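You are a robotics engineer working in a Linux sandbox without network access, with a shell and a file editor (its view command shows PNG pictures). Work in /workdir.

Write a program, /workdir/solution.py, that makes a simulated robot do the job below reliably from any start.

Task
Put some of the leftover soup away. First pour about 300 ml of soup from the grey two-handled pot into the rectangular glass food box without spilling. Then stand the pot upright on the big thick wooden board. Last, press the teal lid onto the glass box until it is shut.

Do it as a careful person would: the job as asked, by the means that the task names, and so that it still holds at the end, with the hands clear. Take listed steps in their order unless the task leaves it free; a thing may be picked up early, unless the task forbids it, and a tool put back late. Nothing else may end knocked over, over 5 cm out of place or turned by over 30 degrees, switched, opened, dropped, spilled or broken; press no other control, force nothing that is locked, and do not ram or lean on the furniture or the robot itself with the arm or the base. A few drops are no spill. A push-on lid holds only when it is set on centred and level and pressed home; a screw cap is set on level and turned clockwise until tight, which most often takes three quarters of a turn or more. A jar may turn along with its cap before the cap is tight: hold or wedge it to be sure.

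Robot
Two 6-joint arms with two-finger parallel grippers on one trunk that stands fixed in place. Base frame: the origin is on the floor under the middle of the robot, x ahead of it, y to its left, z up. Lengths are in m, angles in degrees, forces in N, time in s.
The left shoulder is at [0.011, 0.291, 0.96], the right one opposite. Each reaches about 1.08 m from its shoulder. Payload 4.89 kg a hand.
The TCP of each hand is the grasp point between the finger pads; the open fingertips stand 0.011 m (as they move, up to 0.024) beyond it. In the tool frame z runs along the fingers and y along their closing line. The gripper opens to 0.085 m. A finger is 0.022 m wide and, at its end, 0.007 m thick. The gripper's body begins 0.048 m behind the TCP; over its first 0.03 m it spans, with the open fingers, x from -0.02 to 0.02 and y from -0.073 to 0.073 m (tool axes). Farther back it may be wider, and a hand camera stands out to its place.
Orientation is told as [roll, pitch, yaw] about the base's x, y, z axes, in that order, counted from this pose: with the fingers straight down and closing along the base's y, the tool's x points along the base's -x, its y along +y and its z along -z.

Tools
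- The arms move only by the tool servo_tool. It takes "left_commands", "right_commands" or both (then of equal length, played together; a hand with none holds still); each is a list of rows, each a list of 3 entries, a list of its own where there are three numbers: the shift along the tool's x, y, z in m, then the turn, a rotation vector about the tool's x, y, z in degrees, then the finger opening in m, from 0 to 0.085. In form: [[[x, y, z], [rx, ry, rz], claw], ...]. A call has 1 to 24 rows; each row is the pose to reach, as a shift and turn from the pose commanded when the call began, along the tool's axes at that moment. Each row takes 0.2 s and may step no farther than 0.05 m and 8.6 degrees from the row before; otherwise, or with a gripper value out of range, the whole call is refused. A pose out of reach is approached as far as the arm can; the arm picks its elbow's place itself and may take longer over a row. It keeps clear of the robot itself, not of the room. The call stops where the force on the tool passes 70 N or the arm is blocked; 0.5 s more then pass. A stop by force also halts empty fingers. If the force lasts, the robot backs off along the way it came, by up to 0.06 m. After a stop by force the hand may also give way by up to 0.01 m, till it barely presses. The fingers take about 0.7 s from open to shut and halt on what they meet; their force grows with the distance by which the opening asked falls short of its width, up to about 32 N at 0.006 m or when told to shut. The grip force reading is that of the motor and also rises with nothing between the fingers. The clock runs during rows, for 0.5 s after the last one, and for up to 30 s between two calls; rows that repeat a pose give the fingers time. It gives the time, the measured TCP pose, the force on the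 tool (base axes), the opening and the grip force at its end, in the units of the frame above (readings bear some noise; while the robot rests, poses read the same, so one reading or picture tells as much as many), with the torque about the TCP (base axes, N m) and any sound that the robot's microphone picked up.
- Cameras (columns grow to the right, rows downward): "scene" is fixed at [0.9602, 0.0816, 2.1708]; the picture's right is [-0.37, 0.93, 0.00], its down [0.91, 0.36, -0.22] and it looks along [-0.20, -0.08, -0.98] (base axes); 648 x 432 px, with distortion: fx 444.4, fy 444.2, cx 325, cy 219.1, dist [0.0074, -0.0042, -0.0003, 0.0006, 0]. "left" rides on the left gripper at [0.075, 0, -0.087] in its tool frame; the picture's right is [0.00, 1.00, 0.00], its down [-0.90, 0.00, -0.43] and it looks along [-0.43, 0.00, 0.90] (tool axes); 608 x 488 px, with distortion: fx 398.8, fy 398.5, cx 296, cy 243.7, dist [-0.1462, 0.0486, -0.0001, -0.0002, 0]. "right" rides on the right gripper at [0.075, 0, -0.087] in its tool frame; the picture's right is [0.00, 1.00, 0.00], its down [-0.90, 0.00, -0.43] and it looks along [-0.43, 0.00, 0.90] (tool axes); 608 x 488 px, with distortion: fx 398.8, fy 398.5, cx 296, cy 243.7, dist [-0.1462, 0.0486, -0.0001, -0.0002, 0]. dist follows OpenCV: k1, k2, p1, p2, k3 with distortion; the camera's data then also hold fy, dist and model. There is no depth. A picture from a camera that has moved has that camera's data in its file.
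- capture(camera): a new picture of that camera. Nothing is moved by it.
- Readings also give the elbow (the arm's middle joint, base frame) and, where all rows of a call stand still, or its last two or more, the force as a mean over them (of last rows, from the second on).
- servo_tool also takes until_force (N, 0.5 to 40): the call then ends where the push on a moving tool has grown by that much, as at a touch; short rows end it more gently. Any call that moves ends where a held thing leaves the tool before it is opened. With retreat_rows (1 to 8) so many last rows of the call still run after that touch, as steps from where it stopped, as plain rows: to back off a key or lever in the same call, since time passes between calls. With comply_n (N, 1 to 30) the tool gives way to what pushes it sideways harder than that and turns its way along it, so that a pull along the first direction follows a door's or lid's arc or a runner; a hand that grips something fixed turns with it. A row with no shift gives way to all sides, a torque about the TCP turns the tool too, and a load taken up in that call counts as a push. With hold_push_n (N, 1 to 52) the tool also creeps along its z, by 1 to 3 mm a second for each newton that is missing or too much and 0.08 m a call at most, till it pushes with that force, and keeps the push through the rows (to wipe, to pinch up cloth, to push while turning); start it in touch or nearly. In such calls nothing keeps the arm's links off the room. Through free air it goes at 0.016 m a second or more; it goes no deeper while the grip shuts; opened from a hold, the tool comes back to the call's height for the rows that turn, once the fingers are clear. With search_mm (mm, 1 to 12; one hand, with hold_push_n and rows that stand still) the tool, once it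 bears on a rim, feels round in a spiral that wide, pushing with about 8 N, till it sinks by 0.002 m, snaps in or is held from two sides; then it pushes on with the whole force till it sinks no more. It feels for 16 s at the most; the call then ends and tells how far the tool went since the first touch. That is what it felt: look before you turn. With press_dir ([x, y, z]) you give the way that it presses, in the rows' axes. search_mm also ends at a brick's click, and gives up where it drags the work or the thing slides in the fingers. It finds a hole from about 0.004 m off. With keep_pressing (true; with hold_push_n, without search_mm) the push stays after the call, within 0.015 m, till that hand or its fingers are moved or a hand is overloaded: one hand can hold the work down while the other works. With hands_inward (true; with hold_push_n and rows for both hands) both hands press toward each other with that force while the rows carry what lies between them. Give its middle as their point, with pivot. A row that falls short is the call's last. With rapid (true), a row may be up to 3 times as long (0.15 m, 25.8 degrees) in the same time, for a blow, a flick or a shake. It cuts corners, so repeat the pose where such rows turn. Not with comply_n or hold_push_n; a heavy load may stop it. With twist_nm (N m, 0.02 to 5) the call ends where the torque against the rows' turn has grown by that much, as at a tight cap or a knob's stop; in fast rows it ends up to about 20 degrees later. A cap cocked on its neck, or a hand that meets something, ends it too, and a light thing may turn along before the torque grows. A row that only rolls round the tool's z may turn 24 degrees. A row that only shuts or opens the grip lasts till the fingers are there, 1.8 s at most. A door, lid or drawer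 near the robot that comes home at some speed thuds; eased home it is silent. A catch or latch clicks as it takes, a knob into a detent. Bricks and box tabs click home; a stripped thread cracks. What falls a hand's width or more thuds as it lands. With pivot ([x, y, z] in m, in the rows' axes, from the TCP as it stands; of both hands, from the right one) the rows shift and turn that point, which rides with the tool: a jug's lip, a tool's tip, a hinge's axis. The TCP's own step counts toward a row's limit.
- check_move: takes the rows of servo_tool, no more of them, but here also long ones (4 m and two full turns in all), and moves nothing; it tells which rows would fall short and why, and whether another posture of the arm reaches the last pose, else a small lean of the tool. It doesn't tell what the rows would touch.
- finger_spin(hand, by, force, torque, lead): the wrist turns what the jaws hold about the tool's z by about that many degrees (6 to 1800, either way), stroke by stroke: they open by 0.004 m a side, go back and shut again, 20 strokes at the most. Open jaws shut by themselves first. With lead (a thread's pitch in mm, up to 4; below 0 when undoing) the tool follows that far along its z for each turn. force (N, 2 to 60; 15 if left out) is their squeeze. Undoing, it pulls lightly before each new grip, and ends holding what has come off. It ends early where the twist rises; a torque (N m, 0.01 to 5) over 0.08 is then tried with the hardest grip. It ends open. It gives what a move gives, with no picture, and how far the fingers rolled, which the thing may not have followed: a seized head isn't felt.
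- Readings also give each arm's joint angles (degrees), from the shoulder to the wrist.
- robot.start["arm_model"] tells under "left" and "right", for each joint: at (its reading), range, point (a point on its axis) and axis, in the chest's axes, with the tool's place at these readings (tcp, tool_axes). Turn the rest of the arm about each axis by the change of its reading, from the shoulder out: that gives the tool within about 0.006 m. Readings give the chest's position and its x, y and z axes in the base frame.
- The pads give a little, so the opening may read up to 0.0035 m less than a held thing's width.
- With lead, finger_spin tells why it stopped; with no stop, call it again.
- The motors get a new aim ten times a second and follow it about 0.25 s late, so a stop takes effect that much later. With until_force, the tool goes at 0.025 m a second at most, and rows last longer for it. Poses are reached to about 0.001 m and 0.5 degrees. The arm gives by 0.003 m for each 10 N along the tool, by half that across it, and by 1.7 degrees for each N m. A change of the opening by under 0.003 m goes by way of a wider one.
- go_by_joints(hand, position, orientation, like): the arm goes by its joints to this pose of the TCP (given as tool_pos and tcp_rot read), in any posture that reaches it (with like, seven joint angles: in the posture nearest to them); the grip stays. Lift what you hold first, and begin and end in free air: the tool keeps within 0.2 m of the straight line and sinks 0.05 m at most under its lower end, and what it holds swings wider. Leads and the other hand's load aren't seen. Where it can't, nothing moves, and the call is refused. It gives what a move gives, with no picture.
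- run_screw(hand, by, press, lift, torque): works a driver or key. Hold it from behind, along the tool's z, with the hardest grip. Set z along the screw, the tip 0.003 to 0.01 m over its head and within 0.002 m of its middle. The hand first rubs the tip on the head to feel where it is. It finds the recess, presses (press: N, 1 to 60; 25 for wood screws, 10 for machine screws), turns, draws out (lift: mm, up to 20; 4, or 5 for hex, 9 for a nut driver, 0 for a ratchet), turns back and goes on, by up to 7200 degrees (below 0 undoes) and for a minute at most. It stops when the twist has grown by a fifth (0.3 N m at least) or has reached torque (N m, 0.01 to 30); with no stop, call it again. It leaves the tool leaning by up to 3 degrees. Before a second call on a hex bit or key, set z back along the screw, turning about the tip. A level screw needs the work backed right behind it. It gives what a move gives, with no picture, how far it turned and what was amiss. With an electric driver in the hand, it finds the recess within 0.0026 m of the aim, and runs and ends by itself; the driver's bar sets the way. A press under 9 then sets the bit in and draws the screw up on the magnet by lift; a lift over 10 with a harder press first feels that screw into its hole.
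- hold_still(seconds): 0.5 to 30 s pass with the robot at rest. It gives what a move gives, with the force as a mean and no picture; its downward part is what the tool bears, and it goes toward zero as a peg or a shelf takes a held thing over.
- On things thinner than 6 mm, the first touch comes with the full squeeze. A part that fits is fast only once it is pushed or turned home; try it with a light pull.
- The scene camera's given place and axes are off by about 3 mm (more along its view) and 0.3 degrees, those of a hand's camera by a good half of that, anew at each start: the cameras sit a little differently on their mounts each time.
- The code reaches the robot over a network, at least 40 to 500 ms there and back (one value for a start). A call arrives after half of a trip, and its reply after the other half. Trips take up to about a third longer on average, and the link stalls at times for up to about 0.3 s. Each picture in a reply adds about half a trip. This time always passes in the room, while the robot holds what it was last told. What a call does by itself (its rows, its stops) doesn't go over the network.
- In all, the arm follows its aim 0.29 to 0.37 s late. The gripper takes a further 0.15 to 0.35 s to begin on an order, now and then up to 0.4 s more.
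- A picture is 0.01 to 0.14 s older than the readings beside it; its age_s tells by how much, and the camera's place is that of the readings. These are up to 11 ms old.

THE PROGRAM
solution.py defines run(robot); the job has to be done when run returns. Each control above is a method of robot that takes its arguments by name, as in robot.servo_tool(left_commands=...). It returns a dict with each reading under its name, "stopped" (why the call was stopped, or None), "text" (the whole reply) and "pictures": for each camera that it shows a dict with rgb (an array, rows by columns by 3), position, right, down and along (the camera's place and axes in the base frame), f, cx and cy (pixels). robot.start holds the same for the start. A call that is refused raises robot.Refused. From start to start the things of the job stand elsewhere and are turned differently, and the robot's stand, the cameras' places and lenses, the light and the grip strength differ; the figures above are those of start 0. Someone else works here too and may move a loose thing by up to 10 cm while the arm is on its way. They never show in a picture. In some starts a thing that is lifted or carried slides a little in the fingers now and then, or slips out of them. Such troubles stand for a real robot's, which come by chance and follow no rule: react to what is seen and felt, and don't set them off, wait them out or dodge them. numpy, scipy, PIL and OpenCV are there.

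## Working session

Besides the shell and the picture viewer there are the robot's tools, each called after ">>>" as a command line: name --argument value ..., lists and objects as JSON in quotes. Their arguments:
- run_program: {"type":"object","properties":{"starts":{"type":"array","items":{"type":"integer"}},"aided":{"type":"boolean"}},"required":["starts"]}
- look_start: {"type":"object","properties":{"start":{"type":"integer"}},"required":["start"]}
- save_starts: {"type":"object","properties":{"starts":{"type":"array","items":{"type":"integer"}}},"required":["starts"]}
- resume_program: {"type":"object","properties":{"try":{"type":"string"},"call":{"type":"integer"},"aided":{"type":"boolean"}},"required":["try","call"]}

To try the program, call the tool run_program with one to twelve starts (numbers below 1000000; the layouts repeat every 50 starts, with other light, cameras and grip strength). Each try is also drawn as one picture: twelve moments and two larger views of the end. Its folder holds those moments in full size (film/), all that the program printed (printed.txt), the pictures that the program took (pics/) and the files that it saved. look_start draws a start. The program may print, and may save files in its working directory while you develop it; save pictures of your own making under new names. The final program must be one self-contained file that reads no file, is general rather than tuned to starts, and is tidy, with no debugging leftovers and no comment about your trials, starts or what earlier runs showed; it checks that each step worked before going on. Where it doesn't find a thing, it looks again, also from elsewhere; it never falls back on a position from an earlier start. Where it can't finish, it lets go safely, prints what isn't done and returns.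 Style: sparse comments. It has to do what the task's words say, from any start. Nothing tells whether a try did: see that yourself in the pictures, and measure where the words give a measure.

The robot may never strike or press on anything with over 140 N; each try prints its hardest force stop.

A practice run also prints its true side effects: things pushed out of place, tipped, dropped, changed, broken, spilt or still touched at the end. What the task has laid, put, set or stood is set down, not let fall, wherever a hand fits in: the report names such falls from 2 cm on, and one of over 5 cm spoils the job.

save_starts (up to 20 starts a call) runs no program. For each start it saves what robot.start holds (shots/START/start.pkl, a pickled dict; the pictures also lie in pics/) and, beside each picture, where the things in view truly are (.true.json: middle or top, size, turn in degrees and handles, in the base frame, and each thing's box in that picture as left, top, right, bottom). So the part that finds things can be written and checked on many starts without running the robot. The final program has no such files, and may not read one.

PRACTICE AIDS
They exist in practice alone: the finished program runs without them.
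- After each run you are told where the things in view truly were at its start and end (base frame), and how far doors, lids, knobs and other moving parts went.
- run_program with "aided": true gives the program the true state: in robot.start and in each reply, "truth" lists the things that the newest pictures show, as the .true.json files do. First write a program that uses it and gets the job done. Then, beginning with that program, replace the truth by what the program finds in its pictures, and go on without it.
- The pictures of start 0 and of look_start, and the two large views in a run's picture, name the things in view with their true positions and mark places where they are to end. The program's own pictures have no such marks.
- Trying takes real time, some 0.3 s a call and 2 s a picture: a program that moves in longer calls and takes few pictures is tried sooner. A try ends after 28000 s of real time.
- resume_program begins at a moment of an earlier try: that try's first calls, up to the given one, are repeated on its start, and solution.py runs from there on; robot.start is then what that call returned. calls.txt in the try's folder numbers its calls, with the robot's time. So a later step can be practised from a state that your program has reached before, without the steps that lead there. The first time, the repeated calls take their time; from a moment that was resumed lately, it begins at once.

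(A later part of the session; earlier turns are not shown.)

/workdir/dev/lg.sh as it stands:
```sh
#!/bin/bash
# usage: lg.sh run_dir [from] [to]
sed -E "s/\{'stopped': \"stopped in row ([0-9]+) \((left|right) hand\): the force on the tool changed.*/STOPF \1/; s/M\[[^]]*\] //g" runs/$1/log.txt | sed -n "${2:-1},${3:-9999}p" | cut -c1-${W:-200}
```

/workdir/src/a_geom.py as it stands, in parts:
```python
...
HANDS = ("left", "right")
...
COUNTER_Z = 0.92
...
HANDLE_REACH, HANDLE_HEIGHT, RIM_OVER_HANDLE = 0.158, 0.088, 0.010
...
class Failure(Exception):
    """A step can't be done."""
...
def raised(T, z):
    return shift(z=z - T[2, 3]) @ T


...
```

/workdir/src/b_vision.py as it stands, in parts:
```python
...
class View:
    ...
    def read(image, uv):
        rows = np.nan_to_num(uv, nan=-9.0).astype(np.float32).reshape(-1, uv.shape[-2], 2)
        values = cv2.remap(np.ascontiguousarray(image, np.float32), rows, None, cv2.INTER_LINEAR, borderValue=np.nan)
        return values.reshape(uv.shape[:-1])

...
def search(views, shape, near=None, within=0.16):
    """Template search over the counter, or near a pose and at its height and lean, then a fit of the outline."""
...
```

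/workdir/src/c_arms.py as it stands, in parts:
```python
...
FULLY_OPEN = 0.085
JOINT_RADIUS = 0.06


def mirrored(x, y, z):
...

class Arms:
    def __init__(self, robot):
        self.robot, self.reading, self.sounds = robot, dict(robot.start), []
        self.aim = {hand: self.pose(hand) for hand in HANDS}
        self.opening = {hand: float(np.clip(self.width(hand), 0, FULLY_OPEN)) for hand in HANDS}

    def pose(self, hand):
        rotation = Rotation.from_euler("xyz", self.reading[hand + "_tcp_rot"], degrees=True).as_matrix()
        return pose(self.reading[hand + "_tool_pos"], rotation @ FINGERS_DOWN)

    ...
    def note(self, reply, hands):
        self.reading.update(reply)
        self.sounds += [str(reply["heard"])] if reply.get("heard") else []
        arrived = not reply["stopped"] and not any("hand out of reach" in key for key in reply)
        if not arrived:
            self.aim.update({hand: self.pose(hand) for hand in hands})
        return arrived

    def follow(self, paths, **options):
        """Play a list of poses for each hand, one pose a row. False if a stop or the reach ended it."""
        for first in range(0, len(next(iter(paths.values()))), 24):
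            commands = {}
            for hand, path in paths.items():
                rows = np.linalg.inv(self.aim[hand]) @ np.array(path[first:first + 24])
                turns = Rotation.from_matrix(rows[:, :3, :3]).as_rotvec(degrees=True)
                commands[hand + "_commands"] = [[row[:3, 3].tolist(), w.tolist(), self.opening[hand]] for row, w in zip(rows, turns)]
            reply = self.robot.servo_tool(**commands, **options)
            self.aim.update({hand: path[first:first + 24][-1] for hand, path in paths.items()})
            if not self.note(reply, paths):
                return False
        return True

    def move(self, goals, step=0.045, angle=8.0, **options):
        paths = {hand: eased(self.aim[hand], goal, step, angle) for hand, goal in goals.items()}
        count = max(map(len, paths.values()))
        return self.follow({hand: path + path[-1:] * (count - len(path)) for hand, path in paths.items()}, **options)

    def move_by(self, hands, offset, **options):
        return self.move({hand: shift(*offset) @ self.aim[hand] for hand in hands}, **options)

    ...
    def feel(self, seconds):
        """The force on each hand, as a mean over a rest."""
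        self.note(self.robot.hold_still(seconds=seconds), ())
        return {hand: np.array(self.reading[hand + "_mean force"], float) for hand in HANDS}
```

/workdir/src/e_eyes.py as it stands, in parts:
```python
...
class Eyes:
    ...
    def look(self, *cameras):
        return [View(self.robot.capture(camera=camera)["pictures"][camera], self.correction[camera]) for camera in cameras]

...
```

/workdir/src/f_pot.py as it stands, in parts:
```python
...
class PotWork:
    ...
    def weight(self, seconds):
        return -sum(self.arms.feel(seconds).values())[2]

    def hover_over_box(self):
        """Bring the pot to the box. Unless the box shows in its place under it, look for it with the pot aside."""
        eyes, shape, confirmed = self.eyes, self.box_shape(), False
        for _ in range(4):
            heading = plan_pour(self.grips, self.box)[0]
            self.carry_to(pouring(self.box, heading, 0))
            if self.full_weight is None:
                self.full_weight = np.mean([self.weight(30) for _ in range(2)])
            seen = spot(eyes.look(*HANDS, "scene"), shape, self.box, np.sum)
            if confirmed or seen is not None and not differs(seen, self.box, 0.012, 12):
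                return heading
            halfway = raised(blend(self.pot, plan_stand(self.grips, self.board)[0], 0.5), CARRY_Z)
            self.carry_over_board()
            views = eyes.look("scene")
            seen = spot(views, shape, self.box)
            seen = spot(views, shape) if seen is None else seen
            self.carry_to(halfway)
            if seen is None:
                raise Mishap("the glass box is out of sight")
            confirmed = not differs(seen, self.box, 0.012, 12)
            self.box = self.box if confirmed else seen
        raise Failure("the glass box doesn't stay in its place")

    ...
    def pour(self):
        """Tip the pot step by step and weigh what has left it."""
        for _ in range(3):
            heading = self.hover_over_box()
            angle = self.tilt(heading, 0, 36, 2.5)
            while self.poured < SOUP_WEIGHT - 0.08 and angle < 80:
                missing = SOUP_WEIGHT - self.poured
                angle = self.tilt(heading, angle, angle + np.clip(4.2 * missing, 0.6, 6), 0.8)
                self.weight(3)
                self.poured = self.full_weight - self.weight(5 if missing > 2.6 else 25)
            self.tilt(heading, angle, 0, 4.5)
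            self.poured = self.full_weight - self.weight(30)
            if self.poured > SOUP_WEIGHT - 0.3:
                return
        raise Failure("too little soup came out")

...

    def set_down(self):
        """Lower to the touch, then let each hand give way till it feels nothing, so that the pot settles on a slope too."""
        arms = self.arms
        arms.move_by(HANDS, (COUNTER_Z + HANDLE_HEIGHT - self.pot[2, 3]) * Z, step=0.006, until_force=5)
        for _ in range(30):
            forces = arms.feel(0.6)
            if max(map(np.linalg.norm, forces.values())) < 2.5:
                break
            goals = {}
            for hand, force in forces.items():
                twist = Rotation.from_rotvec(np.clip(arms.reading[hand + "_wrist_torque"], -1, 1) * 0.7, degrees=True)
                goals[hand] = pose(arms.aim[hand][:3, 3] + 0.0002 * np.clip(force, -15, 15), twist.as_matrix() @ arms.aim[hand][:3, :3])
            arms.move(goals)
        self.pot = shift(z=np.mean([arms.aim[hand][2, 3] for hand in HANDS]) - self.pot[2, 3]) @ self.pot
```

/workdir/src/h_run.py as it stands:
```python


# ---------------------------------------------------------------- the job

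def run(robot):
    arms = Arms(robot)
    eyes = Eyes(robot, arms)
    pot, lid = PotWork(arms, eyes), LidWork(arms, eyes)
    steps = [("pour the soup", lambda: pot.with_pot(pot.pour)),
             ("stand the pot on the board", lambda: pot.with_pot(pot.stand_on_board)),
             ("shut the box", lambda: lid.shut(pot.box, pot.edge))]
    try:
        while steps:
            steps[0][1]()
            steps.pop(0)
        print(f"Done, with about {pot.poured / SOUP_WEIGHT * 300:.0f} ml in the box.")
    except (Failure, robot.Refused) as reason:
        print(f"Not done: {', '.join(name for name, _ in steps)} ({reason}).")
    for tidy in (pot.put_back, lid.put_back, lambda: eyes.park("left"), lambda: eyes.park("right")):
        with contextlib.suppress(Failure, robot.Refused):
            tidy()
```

```bash
cd /workdir && python3 - <<'E'
p='src/c_arms.py';s=open(p).read()
s=s.replace('''            reply = self.robot.servo_tool(**commands, **options)
''','''            try:
                reply = self.robot.servo_tool(**commands, **options)
            except self.robot.Refused as refusal:
                reply = dict(ask(self.robot, "hold_still", seconds=0.5), stopped=repr(refusal))
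''')
s=s.replace('''        """The force on each hand, as a mean over a rest."""
        self.note(self.robot.hold_still(seconds=seconds), ())
        return {hand: np.array(self.reading[hand + "_mean force"], float) for hand in HANDS}
''','''        """The force on each hand, as a mean over one or more short rests."""
        count, forces = int(np.ceil(seconds / LONGEST_REST)), []
        for _ in range(count):
            self.note(ask(self.robot, "hold_still", seconds=seconds / count), ())
            forces.append([self.reading[hand + "_mean force"] for hand in HANDS])
        return dict(zip(HANDS, np.mean(forces, 0)))
''')
s=s.replace('''JOINT_RADIUS = 0.06
''','''JOINT_RADIUS = 0.06
LONGEST_REST = 3.0
''')
s=s.replace('''class Arms:
''','''def ask(robot, control, **arguments):
    """A call that moves nothing, and so may be repeated if it is refused."""
    for _ in range(4):
        with contextlib.suppress(robot.Refused):
            return getattr(robot, control)(**arguments)
    raise Failure(f"the robot keeps refusing {control}")


class Arms:
''')
open(p,'w').write(s)
p='src/e_eyes.py';s=open(p).read()
s=s.replace('self.robot.capture(camera=camera)','ask(self.robot, "capture", camera=camera)')
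open(p,'w').write(s)
p='src/f_pot.py';s=open(p).read()
s=s.replace('np.mean([self.weight(30) for _ in range(2)])','self.weight(60)')
s=s.replace('self.weight(5 if missing > 2.6 else 25)','self.weight(6 if missing > 2.6 else 24)')
a=s.index('    def set_down(self):')
s=s[:a]+'''    def hands_height(self):
        return np.mean([self.arms.aim[hand][2, 3] for hand in HANDS])

    def set_down(self):
        """Lower to the touch, then let each hand give way till it feels nothing, so that the pot settles on a slope too."""
        arms, carried = self.arms, self.weight(2)
        for _ in range(12):
            arrived = arms.move_by(HANDS, (COUNTER_Z + HANDLE_HEIGHT - self.hands_height()) * Z, step=0.006, until_force=5)
            if arrived or self.weight(1) < carried - 1.5:
                break
        for _ in range(30):
            forces = arms.feel(0.6)
            if max(map(np.linalg.norm, forces.values())) < 2.5:
                break
            goals = {}
            for hand, force in forces.items():
                twist = Rotation.from_rotvec(np.clip(arms.reading[hand + "_wrist_torque"], -1, 1) * 0.7, degrees=True)
                goals[hand] = pose(arms.aim[hand][:3, 3] + 0.0002 * np.clip(force, -15, 15), twist.as_matrix() @ arms.aim[hand][:3, :3])
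            arms.move(goals)
        self.pot = raised(self.pot, self.hands_height())
'''
open(p,'w').write(s)
p='src/h_run.py';s=open(p).read()
s=s.replace('except (Failure, robot.Refused) as reason','except Failure as reason').replace('contextlib.suppress(Failure, robot.Refused)','contextlib.suppress(Failure)')
open(p,'w').write(s)
E
grep -n "robot\.\(servo\|go_by\|hold\|capt\)" src/*.py; grep -n "" src/h_run.py | tail -16
for d in runs/019_start* runs/020_start*; do echo -n "${d#runs/}: "; awk '/> set_down/{n=0;f=1} f&&/hold_/{n++; l=$0} /> let_go/&&f{f=0; match(l,/F\[[^]]*\]/); a=substr(l,RSTART,RLENGTH); r=substr(l,RSTART+RLENGTH); match(r,/F\[[^]]*\]/); printf "%d %s %s | ", n, a, substr(r,RSTART,RLENGTH)}' $d/log.txt; echo; done; W=200 dev/lg.sh 020_start122 | awk '/> set_down/{f=1} f' | sed -n '48,70p'
```

```text
src/c_arms.py:116:                reply = self.robot.servo_tool(**commands, **options)
src/c_arms.py:146:            reply = self.robot.go_by_joints(hand=hand, position=goal[:3, 3].tolist(), orientation=orientation.tolist(),
6:    arms = Arms(robot)
7:    eyes = Eyes(robot, arms)
8:    pot, lid = PotWork(arms, eyes), LidWork(arms, eyes)
9:    steps = [("pour the soup", lambda: pot.with_pot(pot.pour)),
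10:             ("stand the pot on the board", lambda: pot.with_pot(pot.stand_on_board)),
11:             ("shut the box", lambda: lid.shut(pot.box, pot.edge))]
12:    try:
13:        while steps:
14:            steps[0][1]()
15:            steps.pop(0)
16:        print(f"Done, with about {pot.poured / SOUP_WEIGHT * 300:.0f} ml in the box.")
17:    except Failure as reason:
18:        print(f"Not done: {', '.join(name for name, _ in steps)} ({reason}).")
19:    for tidy in (pot.put_back, lid.put_back, lambda: eyes.park("left"), lambda: eyes.park("right")):
20:        with contextlib.suppress(Failure):
21:            tidy()
019_start0: 6 F[0.22, 0.25, 0.1] F[-0.09, 0.45, 0.37] | 
019_start1: 5 F[-0.09, -0.21, 0.26] F[0.13, 0.34, 0.06] | 4 F[0.37, -0.1, 0.5] F[-0.3, 0.05, -1.02] | 
019_start13: 10 F[-0.04, -0.22, -0.39] F[0.19, -0.04, 0.25] | 
019_start20: 12 F[-0.03, 0.29, -0.16] F[0.96, -0.65, 0.93] | 
019_start24: 9 F[-0.1, 0.15, -0.41] F[-0.66, -0.29, -0.35] | 13 F[-0.39, 0.13, -0.49] F[0.24, -0.06, 0.48] | 
019_start34: 10 F[0.01, 0.11, 0.07] F[-0.01, 0.16, 0.04] | 18 F[-0.45, 0.45, -1.07] F[0.13, -0.17, 0.25] | 
019_start4: 6 F[0.1, 0.1, 0.27] F[-0.34, 1.22, 1.6] | 
019_start5: 6 F[0.05, -0.26, 0.06] F[0.09, -0.09, -0.13] | 
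019_start6: 9 F[-0.22, 0.17, 0.44] F[0.0, 0.05, -0.12] | 
019_start7: 11 F[0.34, -0.02, 0.19] F[-0.13, 0.22, 0.17] | 
019_start8: 5 F[-0.06, -0.28, -0.58] F[-1.04, 1.29, 0.2] | 
019_start9: 8 F[0.08, 0.07, 0.02] F[-0.06, 0.18, -0.02] | 21 F[-0.57, 0.8, -1.96] F[-0.52, 0.48, 0.47] | 
020_start114: 7 F[0.11, 0.24, -0.1] F[-0.1, 0.07, -0.42] | 
020_start118: 30 F[-1.87, -1.74, 0.54] F[3.12, -1.41, 0.46] | 
020_start122: 30 F[-1.97, 1.69, -14.68] F[2.46, -1.69, -14.87] | 
020_start123: 30 F[0.27, -0.3, -0.13] F[0.09, 0.5, 3.22] | 
020_start129: 13 F[-0.28, -0.02, -0.46] F[-0.2, -0.09, 0.09] | 
020_start130: 10 F[1.52, 0.58, 0.11] F[-0.29, 0.99, 0.37] | 
020_start131: 14 F[-0.52, 0.62, -1.62] F[-0.3, 0.52, 0.7] | 
020_start132: 9 F[-0.02, -0.16, 0.46] F[0.17, 0.03, 0.2] | 
020_start135: 19 F[-0.03, -0.33, 0.14] F[-0.47, 0.72, -0.19] | 
020_start137: 6 F[-0.02, 0.06, -0.07] F[0.02, 0.33, -0.07] | 
020_start138: 15 F[0.0, 0.04, 0.38] F[0.3, -0.17, -0.03] | 
020_start139: 10 F[-0.34, -0.34, 0.0] F[0.53, -1.24, -0.62] | 
 259.1   #100 servo l [0.6439, 0.1639, 1.0381] [-62.9, -17.1, 70.5] F[-0.6, 1.3, -14.7] w0.0118/24 r [0.8507, -0.081, 1.0417] [63.7, -18.1, 8.4] F[0.3, -0.8, -14.8] w0.0118/24 
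 260.3   #101 hold_ l [0.6438, 0.1639, 1.0381] [-62.9, -17.1, 70.5] F[-1.5, 1.46, -14.59] w0.0118/24 r [0.8507, -0.0809, 1.0417] [63.7, -18.1, 8.4] F[1.25, -1.49, -14.96] w0.0118/24 
 261.5   #102 servo l [0.6443, 0.1649, 1.0354] [-62.8, -17.1, 70.3] F[-0.4, 0.2, -15.7] w0.0118/24 r [0.8508, -0.0805, 1.0384] [63.8, -18.0, 8.4] F[-0.8, -1.3, -14.6] w0.0118/24 
 262.7   #103 hold_ l [0.6443, 0.165, 1.0354] [-62.8, -17.1, 70.2] F[-1.38, 0.25, -14.5] w0.0118/24 r [0.8508, -0.0805, 1.0384] [63.8, -18.1, 8.4] F[1.16, -0.52, -14.59] w0.0118/25 
 263.9   #104 servo l [0.6445, 0.1654, 1.0327] [-62.8, -17.1, 70.2] F[-0.6, 0.1, -14.5] w0.0118/24 r [0.851, -0.0799, 1.0351] [63.8, -18.1, 8.4] F[0.9, -0.4, -14.7] w0.0118/24 
 265.1   #105 hold_ l [0.6445, 0.1654, 1.0327] [-62.7, -17.1, 70.2] F[-0.48, -0.07, -15.02] w0.0118/24 r [0.851, -0.0799, 1.035] [63.8, -18.1, 8.4] F[0.62, 0.36, -14.44] w0.0118/24 
 266.3   #106 servo l [0.6439, 0.1649, 1.0308] [-62.7, -17.1, 70.3] F[1.9, -1.0, -15.4] w0.0118/23 r [0.8513, -0.08, 1.0324] [63.8, -18.0, 8.5] F[-1.0, 1.1, -13.7] w0.0118/24 
 267.5   #107 hold_ l [0.6439, 0.1649, 1.0308] [-62.7, -17.1, 70.3] F[1.1, -1.49, -14.98] w0.0118/24 r [0.8513, -0.0799, 1.0318] [63.9, -18.0, 8.5] F[-1.29, 1.88, -14.34] w0.0118/24 
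 268.6   #108 servo l [0.644, 0.1644, 1.0268] [-62.7, -16.9, 70.4] F[1.1, -0.7, -14.8] w0.0118/23 r [0.8522, -0.0797, 1.0288] [63.8, -18.0, 8.7] F[-0.7, -0.4, -14.2] w0.0118/24 
 269.9   #109 hold_ l [0.6439, 0.1643, 1.0267] [-62.7, -16.9, 70.3] F[0.88, -0.83, -14.28] w0.0118/23 r [0.8522, -0.0797, 1.0288] [63.8, -18.1, 8.6] F[-1.08, 0.98, -15.03] w0.0118/24 
 271.0   #110 servo l [0.643, 0.1644, 1.0243] [-62.6, -16.9, 70.3] F[1.9, -1.2, -15.1] w0.0118/24 r [0.8519, -0.0794, 1.0263] [63.8, -18.1, 8.6] F[-1.5, 1.0, -15.4] w0.0118/24 
 272.3   #111 hold_ l [0.6428, 0.1644, 1.024] [-62.6, -16.9, 70.3] F[1.25, -1.59, -14.6] w0.0118/24 r [0.8519, -0.0794, 1.0262] [63.8, -18.1, 8.6] F[-1.37, 1.57, -14.59] w0.0118/24 
 273.4   #112 servo l [0.6438, 0.1649, 1.0208] [-62.6, -16.8, 70.1] F[-2.4, 1.3, -14.4] w0.0118/24 r [0.852, -0.0796, 1.0232] [63.8, -18.1, 8.4] F[3.0, -1.4, -14.4] w0.0118/24 
 274.6   #113 hold_ l [0.6437, 0.1651, 1.0207] [-62.6, -16.9, 70.1] F[-1.97, 1.69, -14.68] w0.0118/23 r [0.852, -0.0794, 1.0233] [63.8, -18.1, 8.4] F[2.46, -1.69, -14.87] w0.0118/23 
 275.8   #114 servo l [0.6434, 0.1648, 1.0187] [-62.4, -16.7, 70.3] F[-1.2, 1.0, -15.2] w0.0118/24 r [0.8527, -0.0789, 1.0206] [63.8, -17.9, 8.5] F[0.6, -1.7, -13.4] w0.0118/24 
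 275.8 > let_go
 278.0   #115 servo l [0.6436, 0.1645, 1.0176] [-62.2, -16.6, 69.9] F[0.03, 0.36, -3.02] w0.0303/0 r [0.8522, -0.0785, 1.0191] [63.9, -18.1, 8.0] F[1.36, -0.79, -9.99] w0.0324/4 
 280.0   #116 servo l [0.5942, 0.1744, 1.043] [-62.2, -16.6, 69.9] F[-0.3, -0.5, -0.4] w0.0303/0 
 281.6   #117 servo l [0.5947, 0.1738, 1.1529] [-62.1, -16.6, 70.0] F[-0.2, 0.0, 0.7] w0.0303/0 
 284.4   #118 servo r [0.851, -0.1284, 1.0432] [63.8, -17.9, 8.0] F[-0.2, 0.1, -0.4] w0.0303/0 
 286.0   #119 servo r [0.85, -0.1288, 1.1529] [63.8, -17.9, 8.0] F[-0.4, -1.1, 0.3] w0.0303/0 
 286.0 > put_back
 287.1   #120 servo l [0.5946, 0.1741, 1.1586] [-62.2, -16.6, 70.0] F[-0.1, 1.2, -0.6] w0.0303/0 
```

```bash
cd /workdir && cat src/*.py dev/dbg.py > solution.py; python3 -c "
import os;os.chdir('/tmp');exec(open('/workdir/solution.py').read())"; rm -rf dev/src_021; cp -r src dev/src_021
```

```text
(no output)
```

>>> run_program --starts '[218,222,223,229,230,232,235,237,209,220,224,234]' --aided false

```text
start 218: the program ran to its end; ended at 529 s after 185 calls; force stops 0; side effects: none; picture: runs/021_start218/film.png
truly, at the start (base frame, m): enamel pot middle [0.806, -0.038, 0.969], turned -171.0 degrees; glass food box middle [0.734, 0.25, 0.95], turned -12.0 degrees; pastry board middle [0.921, -0.425, 0.93], turned 1.0 degrees; box lid middle [0.67, 0.45, 0.925], turned 180.0 degrees
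truly, at the end (base frame, m): enamel pot middle [0.903, -0.425, 0.999], turned -81.0 degrees; glass food box middle [0.734, 0.25, 0.95], turned -12.0 degrees; pastry board middle [0.921, -0.425, 0.93], turned 1.0 degrees
Done, with about 308 ml in the box.

start 222: the program ran to its end; ended at 477 s after 178 calls; force stops 0; side effects: none; picture: runs/021_start222/film.png
truly, at the start (base frame, m): enamel pot middle [0.801, -0.041, 0.969], turned 4.0 degrees; glass food box middle [0.866, 0.237, 0.95], turned 142.0 degrees; pastry board middle [0.924, -0.396, 0.93], turned 180.0 degrees
truly, at the end (base frame, m): enamel pot middle [0.906, -0.392, 0.999], turned -80.0 degrees; glass food box middle [0.866, 0.237, 0.95], turned 142.0 degrees; pastry board middle [0.924, -0.396, 0.93], turned 180.0 degrees
Done, with about 301 ml in the box.

start 223: the program ran to its end; ended at 546 s after 187 calls; force stops 0; side effects: none; picture: runs/021_start223/film.png
truly, at the start (base frame, m): enamel pot middle [0.838, -0.049, 0.969], turned -11.0 degrees; glass food box middle [0.839, 0.212, 0.95], turned 174.0 degrees; pastry board middle [0.805, -0.407, 0.93], turned 0.0 degrees; box lid middle [0.62, 0.45, 0.925], turned 180.0 degrees
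truly, at the end (base frame, m): enamel pot middle [0.797, -0.405, 1.0], turned -90.0 degrees; glass food box middle [0.839, 0.212, 0.95], turned 174.0 degrees; pastry board middle [0.805, -0.407, 0.93], turned 0.0 degrees
truly, parts that move: hand soap pump slides from 0 (shut) to 14 (open) mm: -0 at the start, -0 to -0 on the way, -0 at the end
Done, with about 306 ml in the box.

start 229: the program ran to its end; ended at 501 s after 173 calls; force stops 0; side effects: none; picture: runs/021_start229/film.png
truly, at the start (base frame, m): enamel pot middle [0.678, -0.08, 0.969], turned 180.0 degrees; glass food box middle [0.728, 0.165, 0.95], turned 5.0 degrees; pastry board middle [0.878, -0.446, 0.93], turned 180.0 degrees
truly, at the end (base frame, m): enamel pot middle [0.856, -0.446, 1.0], turned 100.0 degrees; glass food box middle [0.793, 0.163, 0.95], turned 5.0 degrees; pastry board middle [0.878, -0.446, 0.93], turned 180.0 degrees
Done, with about 294 ml in the box.

start 230: the program ran to its end; ended at 456 s after 166 calls; force stops 0; side effects: none; picture: runs/021_start230/film.png
truly, at the start (base frame, m): enamel pot middle [0.72, -0.054, 0.969], turned 180.0 degrees; glass food box middle [0.669, 0.179, 0.95], turned -18.0 degrees; pastry board middle [0.92, -0.421, 0.92], turned 180.0 degrees
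truly, at the end (base frame, m): enamel pot middle [0.895, -0.423, 0.989], turned -80.0 degrees; glass food box middle [0.669, 0.179, 0.95], turned -18.0 degrees; pastry board middle [0.92, -0.421, 0.92], turned 180.0 degrees; box lid middle [0.669, 0.179, 0.978], turned 162.0 degrees
truly, parts that move: hand soap pump slides from 0 (shut) to 14 (open) mm: -0 at the start, -0 to -0 on the way, -0 at the end
Done, with about 291 ml in the box.

start 232: the program ran to its end; ended at 541 s after 230 calls; force stops 0; side effects: food box/cap on the floor; picture: runs/021_start232/film.png
truly, at the start (base frame, m): enamel pot middle [0.708, -0.118, 0.969], turned 166.0 degrees; glass food box middle [0.657, 0.15, 0.95], turned 180.0 degrees; pastry board middle [0.898, -0.496, 0.93], turned -180.0 degrees; box lid middle [0.62, 0.35, 0.925], turned -180.0 degrees
truly, at the end (base frame, m): enamel pot middle [0.85, -0.475, 0.999], turned -80.0 degrees; glass food box middle [0.657, 0.15, 0.95], turned -180.0 degrees; pastry board middle [0.897, -0.495, 0.93], turned 180.0 degrees
Not done: shut the box (the lid is nowhere to be seen).

start 235: the program ran to its end; ended at 495 s after 183 calls; force stops 0; side effects: none; picture: runs/021_start235/film.png
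truly, at the start (base frame, m): enamel pot middle [0.714, -0.124, 0.969], turned 9.0 degrees; glass food box middle [0.66, 0.176, 0.95], turned -10.0 degrees; pastry board middle [0.951, -0.496, 0.92], turned -180.0 degrees
truly, at the end (base frame, m): enamel pot middle [0.876, -0.454, 0.989], turned 100.0 degrees; glass food box middle [0.66, 0.176, 0.95], turned -10.0 degrees; pastry board middle [0.951, -0.496, 0.92], turned -180.0 degrees; box lid middle [0.66, 0.176, 0.978], turned 171.0 degrees
Done, with about 304 ml in the box.

start 237: the program ran to its end; ended at 486 s after 191 calls; force stops 0; side effects: none; picture: runs/021_start237/film.png
truly, at the start (base frame, m): enamel pot middle [0.747, -0.007, 0.969], turned -18.0 degrees; glass food box middle [0.763, 0.269, 0.95], turned 161.0 degrees; pastry board middle [0.929, -0.41, 0.93], turned 1.0 degrees
truly, at the end (base frame, m): enamel pot middle [0.909, -0.415, 0.999], turned -80.0 degrees; pastry board middle [0.929, -0.41, 0.93], turned 1.0 degrees
Done, with about 291 ml in the box.

start 209: the program ran to its end; ended at 458 s after 175 calls; force stops 0; side effects: none; picture: runs/021_start209/film.png
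truly, at the start (base frame, m): enamel pot middle [0.68, -0.053, 0.969], turned 177.0 degrees; glass food box middle [0.816, 0.202, 0.95], turned 72.0 degrees; pastry board middle [0.882, -0.446, 0.931], turned -180.0 degrees; box lid middle [0.62, 0.4, 0.925], turned -180.0 degrees
truly, at the end (base frame, m): enamel pot middle [0.855, -0.444, 1.0], turned 101.0 degrees; glass food box middle [0.816, 0.202, 0.95], turned 72.0 degrees; pastry board middle [0.881, -0.445, 0.93], turned 180.0 degrees
Done, with about 296 ml in the box.

start 220: the program ran to its end; ended at 545 s after 207 calls; force stops 0; side effects: none; picture: runs/021_start220/film.png
truly, at the start (base frame, m): enamel pot middle [0.689, -0.08, 0.969], turned 180.0 degrees; glass food box middle [0.808, 0.169, 0.95], turned -106.0 degrees; pastry board middle [0.818, -0.458, 0.93], turned -171.0 degrees; box lid middle [0.62, 0.4, 0.925], turned 180.0 degrees
truly, at the end (base frame, m): enamel pot middle [0.82, -0.456, 1.0], turned -80.0 degrees; glass food box middle [0.808, 0.169, 0.95], turned -106.0 degrees; pastry board middle [0.818, -0.458, 0.93], turned -171.0 degrees
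Done, with about 307 ml in the box.

start 224: the program ran to its end; ended at 479 s after 202 calls; force stops 0; side effects: none; picture: runs/021_start224/film.png
truly, at the start (base frame, m): enamel pot middle [0.768, -0.109, 0.969], turned -178.0 degrees; glass food box middle [0.854, 0.152, 0.95], turned -29.0 degrees; pastry board middle [0.918, -0.446, 0.93], turned 180.0 degrees
truly, at the end (base frame, m): enamel pot middle [0.89, -0.431, 0.999], turned 100.0 degrees; glass food box middle [0.854, 0.152, 0.95], turned -29.0 degrees; pastry board middle [0.918, -0.446, 0.93], turned 180.0 degrees
Done, with about 308 ml in the box.

start 234: the program ran to its end; ended at 417 s after 159 calls; force stops 0; side effects: none; picture: runs/021_start234/film.png
truly, at the start (base frame, m): enamel pot middle [0.699, -0.13, 0.969], turned 180.0 degrees; glass food box middle [0.827, 0.118, 0.95], turned -177.0 degrees; pastry board middle [0.9, -0.496, 0.93], turned -180.0 degrees
truly, at the end (base frame, m): enamel pot middle [0.857, -0.486, 0.999], turned 98.0 degrees; glass food box middle [0.827, 0.118, 0.95], turned -177.0 degrees; pastry board middle [0.899, -0.496, 0.93], turned 180.0 degrees
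Done, with about 277 ml in the box.
```

```bash
cd /workdir; W=230 dev/lg.sh 021_start232 $(grep -n "> shut" runs/021_start232/log.txt | cut -d: -f1) | head -70; echo; grep -E "spot|> (hover|pour|shut|stand|grasp|drag)" runs/021_start229/log.txt | cut -c1-120
```

```text
 405.2 > shut (0.6583 0.1488 0.9790 0.9) 0.552
 405.2 > survey
 408.3   #166 servo l [0.6391, 0.1625, 1.2255] [0.2, 0.9, -25.1] F[0.1, 0.0, -0.3] w0.0851/0 
 408.3 > shows_on_box
 408.3 < shows_on_box False
 408.3   spot glass box (0.6575 0.1493 0.9790 -0.1)  [0.67]
 408.3   spot glass box (0.6575 0.1493 0.9790 -0.1)  [0.67]
 408.3   spot lid (0.6190 0.3473 0.9250 -0.4)  [0.41 0.39]
 413.3   #169 servo l [0.6042, 0.3551, 1.1705] [-0.4, 1.1, -8.2] F[0.1, -0.4, 0.1] w0.0851/0 
 413.3   spot lid (0.6218 0.3495 0.9250 0.0)  [0.7]
 413.3 < survey False
 413.3 > pick (-0.1006 0.0410 0.0000 -145.0) False
 418.6   #171 servo l [0.4947, 0.3963, 1.1002] [-91.2, -1.0, 34.3] F[0.2, 0.8, -0.5] w0.0300/0 
 418.6 > has_moved
 418.6   spot lid (0.6230 0.3505 0.9250 -179.8)  [0.65]
 418.6 < has_moved False
 421.5   #173 servo l [0.5001, 0.3944, 0.9101] [-91.4, -1.0, 34.2] F[1.4, -0.3, -0.1] w0.0300/0 
 421.5 > has_moved
 421.5   spot lid None  
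 421.5 < has_moved False
 424.5   #175 servo l [0.5271, 0.3924, 0.9112] [-91.3, -0.9, 34.1] F[-1.2, 0.0, -0.2] w0.0300/0 STOPF 6
 426.0   #176 servo l [0.5267, 0.3933, 0.911] [-91.4, -1.0, 34.1] F[-0.46, 0.06, 0.02] w0.0000/34 
 426.0 < pick False
 426.0 > put_back
 427.4   #177 servo l [0.5275, 0.3939, 0.911] [-91.3, -0.9, 34.1] F[-1.71, 0.26, 0.34] w0.0299/0 
 429.5   #178 servo l [0.4864, 0.3937, 0.9096] [-91.4, -1.0, 34.2] F[0.2, -0.5, 0.6] w0.0299/0 
 431.6   #179 servo l [0.4864, 0.3908, 1.102] [-91.2, -0.9, 34.2] F[-0.6, -0.4, -0.1] w0.0299/0 
 431.6 > survey
 436.4   #180 servo l [0.6388, 0.1593, 1.2364] [-0.2, 2.6, -24.2] F[0.2, -1.6, 0.5] w0.0853/0 
 436.4 > shows_on_box
 436.4 < shows_on_box False
 436.4   spot glass box (0.6580 0.1493 0.9790 -0.2)  [0.67]
 436.4   spot glass box (0.6580 0.1493 0.9790 -0.2)  [0.67]
 436.4   spot lid None  
 440.6   #183 servo l [0.6744, 0.2637, 1.2624] [-0.4, 2.4, -14.6] F[-0.2, -0.2, 0.7] w0.0853/0 
 440.6   spot lid None  
 444.4   #186 servo l [0.3972, 0.3609, 1.269] [-0.1, 0.1, 0.0] F[-0.1, 0.1, -0.5] w0.0853/0 
 449.0   #187 servo r [0.6478, 0.1419, 1.2388] [13.3, 28.9, -89.3] F[0.8, 0.3, 0.2] w0.0854/0 
 449.0   spot lid None  
 455.4   #190 servo r [0.6712, -0.1197, 1.2599] [-0.8, 0.5, 25.6] F[-0.2, -0.4, 0.6] w0.0854/0 
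 455.4   spot lid None  
 459.6   #193 servo r [0.3907, -0.359, 1.2543] [0.4, -1.8, -0.1] F[-0.4, -0.2, 0.2] w0.0854/0 
 463.7   #194 servo l [0.6367, -0.0343, 1.2514] [-0.1, -7.6, -37.9] F[-0.1, 0.1, -0.5] w0.0853/0 
 463.7   spot lid None  
 468.6   #197 servo l [0.4004, 0.3603, 1.2697] [-0.1, -0.3, 0.0] F[0.1, 0.3, 0.4] w0.0853/0 
 471.5   #198 servo r [0.6641, -0.4481, 1.2567] [0.3, 0.5, -2.6] F[-0.9, 0.6, 0.8] w0.0854/0 
 471.5   spot lid None  
 475.4   #201 servo r [0.3895, -0.3602, 1.255] [0.4, -1.8, -0.2] F[0.2, -1.1, -0.2] w0.0854/0 
 480.9   #202 servo l [0.6362, -0.2881, 1.2158] [-19.3, 35.3, 77.9] F[0.0, 0.0, -0.2] w0.0853/0 
 481.8   #203 servo l [0.6377, -0.2909, 1.2161] [-19.3, 35.4, 78.4] F[-0.2, -0.8, -0.2] w0.0853/0 
 481.8   spot lid None  
 487.5   #206 servo l [0.7963, 0.2728, 1.2513] [-0.1, -7.4, -11.2] F[-1.1, 0.8, -1.0] w0.0853/0 
 487.5   spot lid None  
 492.1   #209 servo l [0.4006, 0.3614, 1.2698] [0.0, -0.2, -0.2] F[0.4, -0.4, 0.6] w0.0853/0 
 497.2   #210 servo r [0.7745, 0.1161, 1.2179] [21.7, 35.9, -91.1] F[-0.5, 0.5, -0.4] w0.0854/0 
 497.2   spot lid None  
 500.9   #213 servo r [0.7886, -0.1722, 1.243] [12.7, 29.6, -114.0] F[0.2, 0.0, 0.0] w0.0854/0 
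 500.9   spot lid None  
 507.4   #216 servo r [0.3916, -0.3603, 1.256] [0.3, -2.0, -0.3] F[0.9, -0.5, -0.3] w0.0854/0 
 512.9   #217 servo l [0.7052, 0.0249, 1.2484] [17.8, 22.4, -131.7] F[0.2, 1.0, -0.2] w0.0853/0 
 515.5   #218 servo l [0.7796, -0.058, 1.244] [11.0, 28.6, -167.4] F[0.8, 0.1, -0.7] w0.0853/0 
 515.5   spot lid None  
 521.9   #221 servo l [0.4771, 0.2771, 1.2641] [8.9, 0.0, -32.5] F[-0.6, 0.3, -0.4] w0.0853/0 
 524.5   #222 servo l [0.4012, 0.362, 1.2689] [0.1, 0.2, -0.1] F[-0.7, 0.3, 0.2] w0.0853/0 
 528.2   #223 servo r [0.7868, -0.446, 1.2491] [0.4, -9.3, -2.2] F[0.2, 0.1, -0.4] w0.0854/0 
 528.2   spot lid None  
 532.7   #226 servo r [0.3897, -0.3583, 1.2576] [0.4, -1.9, -0.1] F[1.4, -0.1, -0.6] w0.0854/0 
 536.3   #227 go_by l [0.7216, -0.308, 1.1823] [29.7, 41.6, -170.8] F[-0.7, 0.4, 0.9] w0.0853/0 
 536.3   spot lid None  
 536.3 > put_back

   5.5   spot pot (0.6723 -0.0807 1.0080 89.9)  [0.1  0.67]
   5.5   spot glass box (0.7238 0.1678 0.9790 5.1)  [0.35 0.15 0.33]
   5.5   spot board (0.8738 -0.4445 0.9450 1.4)  [0.02 0.29 0.27]
   5.5 > drag left
  18.3   spot pot (0.6743 -0.0812 1.0080 89.1)  [0.11 0.58]
  51.5   spot pot (0.7028 -0.0500 1.0080 39.7)  [0.14 0.64]
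  51.5   spot glass box (0.7245 0.1680 0.9790 5.1)  [0.31 0.09 0.25]
  51.5   spot board (0.8748 -0.4440 0.9450 1.4)  [0.01 0.32 0.28]
  51.5 > grasp
  63.5   spot pot (0.7038 -0.0500 1.0080 40.8)  [0.28 0.32 0.62]
  71.9   spot pot (0.7023 -0.0505 1.0080 40.3)  [0.19 0.29 0.63]
  83.2 > pour
  83.2 > hover_over_box
 166.1   spot glass box (0.7870 0.1638 0.9790 7.0)  [0.17 0.16 0.27]
 178.0   spot glass box (0.7863 0.1620 0.9790 4.7)  [0.37]
 188.2   spot glass box (0.7888 0.1643 0.9790 5.7)  [0.22 0.18 0.19]
 346.9 > stand_on_board
 356.0   spot board (0.8700 -0.4430 0.9450 0.5)  [0.35]
 403.3   spot pot (0.8518 -0.4425 1.0361 11.4)  [0.6]
 403.3 > shut (0.7863 0.1620 0.9790 4.7) 0.546
 407.8   spot glass box (0.7910 0.1673 0.9790 5.4)  [0.68]
 407.8   spot glass box (0.7910 0.1673 0.9790 5.4)  [0.68]
 407.8   spot lid (0.6183 0.3963 0.9250 -1.4)  [0.16 0.42]
 415.6   spot lid (0.6188 0.4028 0.9250 -0.2)  [0.68]
 421.8   spot lid (0.6125 0.3963 0.9250 -0.4)  [0.64]
 428.1   spot glass box (0.7908 0.1670 0.9790 -174.7)  [0.69]
 428.1   spot glass box (0.7908 0.1670 0.9790 -174.7)  [0.69]
 428.1   spot lid (0.6180 0.3963 0.9250 -1.1)  [0.15 0.44]
 435.1   spot lid (0.6190 0.4028 0.9250 0.1)  [0.66]
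 441.2   spot lid (0.6178 0.4025 0.9250 -0.4)  [0.64]
 444.8   spot lid (0.6175 0.4028 0.9250 -0.3)  [0.64]
 453.1 > hover_over_box
 453.1   spot glass box (0.7908 0.1658 0.9790 -174.7)  [0.75]
 456.4   spot glass box None  
 459.7   spot lid (0.7885 0.1693 1.0013 -175.2)  [0.58]
```

View /workdir/runs/021_start232/film.png

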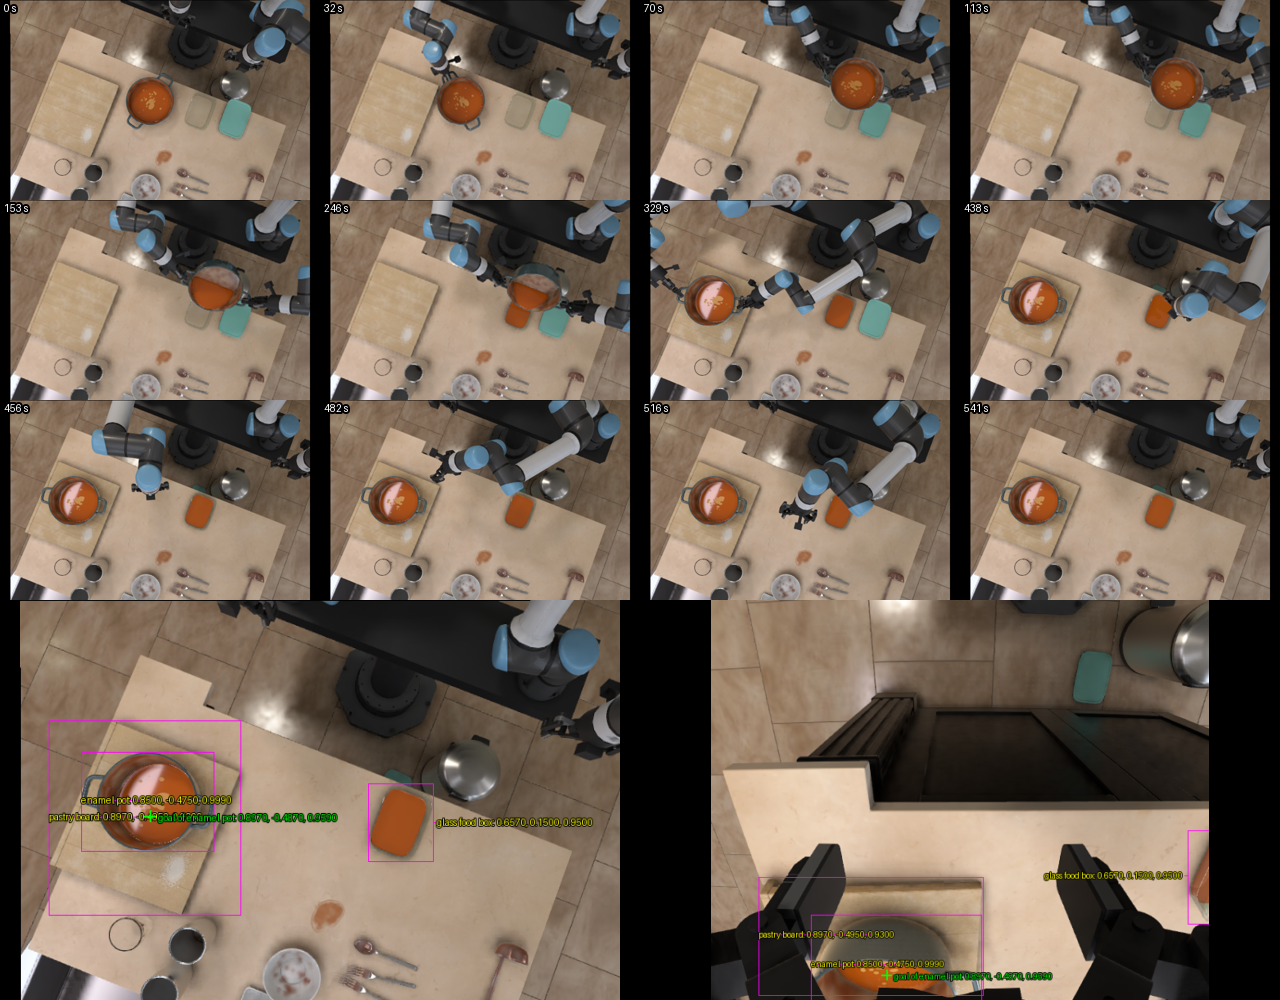

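```bash
cd /workdir && cat > dev/e21.py <<'E'
import glob,re,numpy as np
for d in sorted(glob.glob('runs/01[789]_start*')+glob.glob('runs/02*_start*')):
    L=open(d+'/log.txt').read().split('\n');lid=None;out=[];stops=0;sd=False;gb=False
    for i,l in enumerate(L):
        if '> set_down' in l: sd=True;stops=0;gb=False
        if '> let_go' in l: sd=False
        if sd and 'stopped' in l: stops+=1
        if 'go_by l' in l: gb=True
        m=re.search(r'spot lid \(([-\d. ]+)\)',l)
        if m: lid=np.array(m.group(1).split(),float)
        m=re.search(r'> pick \(([-\d. ]+)\)',l)
        if m and not out:
            g=np.array(m.group(1).split(),float);a=np.radians((lid[3]+90)%180-90)
            goal=lid[:3]+[np.cos(a)*g[0]-np.sin(a)*g[1]-0.035,np.sin(a)*g[0]+np.cos(a)*g[1],0]
            for k in L[i:i+16]:
                if 'go_by l' in k: gb=True
                m=re.search(r'servo l \[([^\]]+)\] \[([^\]]+)\]',k)
                if m and float(m.group(1).split(',')[2])<0.96:
                    out.append('%s roll %s stops %d joints %s'%(np.round(1000*(np.array(eval(m.group(1)))-goal),1),m.group(2),stops,gb));break
    if out: print(d[5:],*out)
E
python3 dev/e21.py; W=210 dev/lg.sh 021_start232 | awk '/> set_down/{f=1} f' | sed -n '1,14p'; W=210 dev/lg.sh 021_start232 | awk '/> let_go/{f=1} f' | sed -n '1,12p'
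```

```text
017_start11 [1.6 1.5 0.3] roll -90.3, -0.5, 39.3 stops 1 joints False
017_start12 [0.6 1.1 1.2] roll -89.9, -0.1, 45.1 stops 1 joints False
017_start16 [  7.6  -0.  -10.1] roll -90.8, -0.3, 34.1 stops 1 joints False
017_start17 [-0.8 -0.3 -0.7] roll 90.1, -0.2, -55.1 stops 1 joints True
017_start19 [-0.2 -0.4  0.1] roll 90.1, 0.0, -55.2 stops 1 joints True
017_start20 [ 2.8 -1.4 -2. ] roll -90.4, -0.4, 34.8 stops 1 joints False
017_start21 [0.6 0.1 0. ] roll 90.2, 0.1, -60.0 stops 1 joints True
017_start25 [-0.8 -1.1 -0.6] roll 90.2, 0.0, -55.0 stops 1 joints True
017_start27 [ 0.  -0.2  1.6] roll 89.8, -0.1, -60.0 stops 1 joints True
017_start28 [ 0.9 -0.3 -0.2] roll 90.1, 0.1, -60.4 stops 1 joints True
017_start3 [ 1.   0.6 -0.2] roll -90.1, -0.3, 39.8 stops 1 joints False
017_start33 [ 0.6 -0.6  1. ] roll 90.2, 0.0, -55.2 stops 1 joints True
018_start52 [ 1.7 -1.  -3.6] roll -90.6, -0.2, 39.9 stops 1 joints False
018_start57 [0.3 1.  0.4] roll 89.8, 0.0, -55.3 stops 1 joints True
018_start66 [ 3.1 -1.  -4.9] roll -90.8, 0.1, 34.9 stops 1 joints False
018_start78 [-0.9  0.1 -0.2] roll 90.0, 0.1, -60.1 stops 1 joints True
019_start0 [-1.  -0.4 -0.4] roll 90.0, -0.2, -55.1 stops 1 joints True
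019_start1 [0.7 0.3 0.4] roll -89.8, 0.1, 40.0 stops 1 joints True
019_start13 [ 2.3 -1.6  3.3] roll -90.0, 0.1, 40.3 stops 1 joints False
019_start20 [-0.3  1.   0.9] roll -90.2, 0.1, 36.7 stops 1 joints False
019_start24 [ 1.3 -0.7 -1.2] roll -90.2, 0.0, 29.7 stops 1 joints True
019_start34 [ 0.8 -0.4 -0.2] roll 89.9, 0.0, -74.8 stops 1 joints True
019_start4 [-2.4 -0.3  1.3] roll -90.2, -0.2, 44.2 stops 1 joints False
019_start5 [ 0.  -0.3 -0.5] roll 89.9, 0.0, -55.2 stops 1 joints True
019_start6 [-1.5 -1.3 -0.1] roll -90.0, 0.3, 33.4 stops 1 joints False
019_start7 [-0.7  0.1  0. ] roll 90.0, 0.0, -55.1 stops 1 joints True
019_start8 [-0.9  0.3  2. ] roll 90.1, -0.1, -53.9 stops 1 joints True
019_start9 [ 1.2  1.3 -6.5] roll -90.4, -0.3, 24.9 stops 1 joints False
020_start114 [3.3 3.  4.7] roll -89.9, 0.3, 33.9 stops 1 joints False
020_start131 [-2.   0.8  0.2] roll 90.0, 0.0, -55.0 stops 1 joints True
020_start138 [ 1.2 -0.5 -1. ] roll 89.8, 0.2, -59.9 stops 1 joints True
020_start139 [ 1.2 -0.7 -7.4] roll -90.9, -0.5, 45.1 stops 1 joints False
021_start209 [ 9.4  1.6 -7.5] roll -91.0, -0.3, 39.0 stops 1 joints False
021_start218 [0.5 1.8 0.4] roll 90.0, -0.1, -55.2 stops 1 joints True
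021_start220 [-1.8 -2.2 -1. ] roll -90.2, 0.4, 34.9 stops 2 joints False
021_start222 [ 0.6  0.2 -1. ] roll 89.8, -0.1, -55.1 stops 6 joints True
021_start223 [-0.5 -0.7  0.4] roll 90.0, 0.0, -55.1 stops 2 joints True
021_start224 [-0.2  0.3 -0.1] roll 89.8, -0.1, -54.9 stops 5 joints True
021_start229 [ 4.9 -1.1 -4.3] roll -90.6, -0.4, 24.9 stops 1 joints False
021_start230 [-0.6 -0.3 -0.5] roll 90.0, -0.1, -55.5 stops 1 joints True
021_start232 [ 13.9   3.9 -14.9] roll -91.4, -1.0, 34.2 stops 2 joints False
021_start234 [-1.1  0.  -0.3] roll -90.4, 0.0, 34.9 stops 1 joints False
021_start235 [-1.1  1.1  1.6] roll 90.0, -0.2, -64.9 stops 3 joints True
021_start237 [ 0.5  0.  -0.8] roll 90.1, 0.0, -55.1 stops 2 joints True
 329.0 > set_down
 329.0 > weight 2
 332.1   #112 hold_ l [0.8237, -0.323, 1.0733] [-61.8, -17.6, 41.3] F[2.46, 1.04, -14.65] w0.0115/45 r [0.8778, -0.6356, 1.074] [62.3, -16.2, -20.0] F[-2.49, -1.08, -13.88] w0.0117/44 
 332.1 < weight 28.53
 335.0   #113 servo l [0.8226, -0.3227, 1.0398] [-61.6, -17.0, 41.2] F[-0.1, 1.7, -13.8] w0.0115/44 r [0.8775, -0.635, 1.042] [62.0, -16.2, -20.5] F[0.9, -1.3, -13.3] w0.0117/45 STOPF 11
 335.0 > weight 1
 336.6   #114 hold_ l [0.8231, -0.3224, 1.0406] [-61.5, -17.2, 41.0] F[-0.89, 2.34, -13.54] w0.0115/46 r [0.8767, -0.635, 1.0423] [62.2, -16.2, -20.6] F[0.62, -2.51, -13.99] w0.0117/45 
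 336.6 < weight 27.53
 337.7   #115 servo l [0.823, -0.3224, 1.04] [-61.4, -16.9, 41.1] F[-0.5, 1.7, -13.1] w0.0115/45 r [0.8772, -0.635, 1.0416] [62.1, -15.9, -20.5] F[0.2, -0.5, -14.4] w0.0117/45 STOPF 3
 337.7 > weight 1
 339.3   #116 hold_ l [0.824, -0.3225, 1.0403] [-61.7, -17.3, 40.9] F[-0.66, 3.72, -13.62] w0.0115/45 r [0.8769, -0.635, 1.0422] [62.1, -16.5, -20.7] F[0.72, -3.53, -13.34] w0.0117/45 
 339.3 < weight 26.96
 340.4   #117 hold_ l [0.824, -0.3225, 1.0404] [-61.7, -17.3, 40.9] F[-0.71, 4.09, -13.18] w0.0115/45 r [0.8769, -0.635, 1.0422] [62.1, -16.5, -20.7] F[0.65, -4.0, -13.5] w0.0117/45 
 341.5   #118 servo l [0.8226, -0.3216, 1.0392] [-61.7, -17.0, 41.2] F[0.5, -2.1, -11.7] w0.0115/45 r [0.8778, -0.634, 1.0421] [62.0, -16.3, -20.5] F[1.4, 0.7, -8.2] w0.0117/45 
 382.9 > let_go
 385.9   #156 servo l [0.82, -0.3182, 1.0296] [-61.9, -18.1, 40.7] F[-0.08, 0.15, -1.51] w0.0299/0 r [0.8743, -0.6299, 1.0471] [63.0, -17.8, -20.1] F[0.23, -0.03, -1.39] w0.0298/0 
 387.8   #157 servo l [0.7819, -0.2847, 1.0509] [-63.6, -18.1, 40.7] F[-0.1, 0.3, 0.4] w0.0299/0 
 389.2   #158 servo l [0.7786, -0.2855, 1.1579] [-63.5, -18.1, 40.7] F[0.7, -0.7, 0.3] w0.0299/0 
 391.2   #159 servo r [0.8501, -0.672, 1.0671] [63.0, -17.8, -20.1] F[-0.3, 0.1, 0.4] w0.0298/0 
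 392.7   #160 servo r [0.8461, -0.671, 1.1798] [62.9, -17.8, -20.1] F[0.2, 0.5, -0.1] w0.0298/0 
 393.8   #161 servo l [0.7786, -0.2852, 1.1587] [-63.6, -18.1, 40.7] F[0.0, 0.3, -0.1] w0.0299/0 
 399.2   #162 servo l [0.4157, 0.348, 1.2516] [-2.4, -2.8, 0.0] F[0.1, 0.0, -0.2] w0.0299/0 
 400.5   #163 servo l [0.4035, 0.3678, 1.2526] [-0.7, -1.3, -0.7] F[-0.4, -0.4, -0.1] w0.0299/0 
 405.2   #164 servo r [0.3907, -0.3592, 1.2553] [0.2, -1.9, -0.2] F[-0.3, -0.6, -0.8] w0.0298/0 
 405.2   spot pot (0.8500 -0.4790 1.0343 9.5)  [0.45]
 405.2 > shut (0.6583 0.1488 0.9790 0.9) 0.552
```

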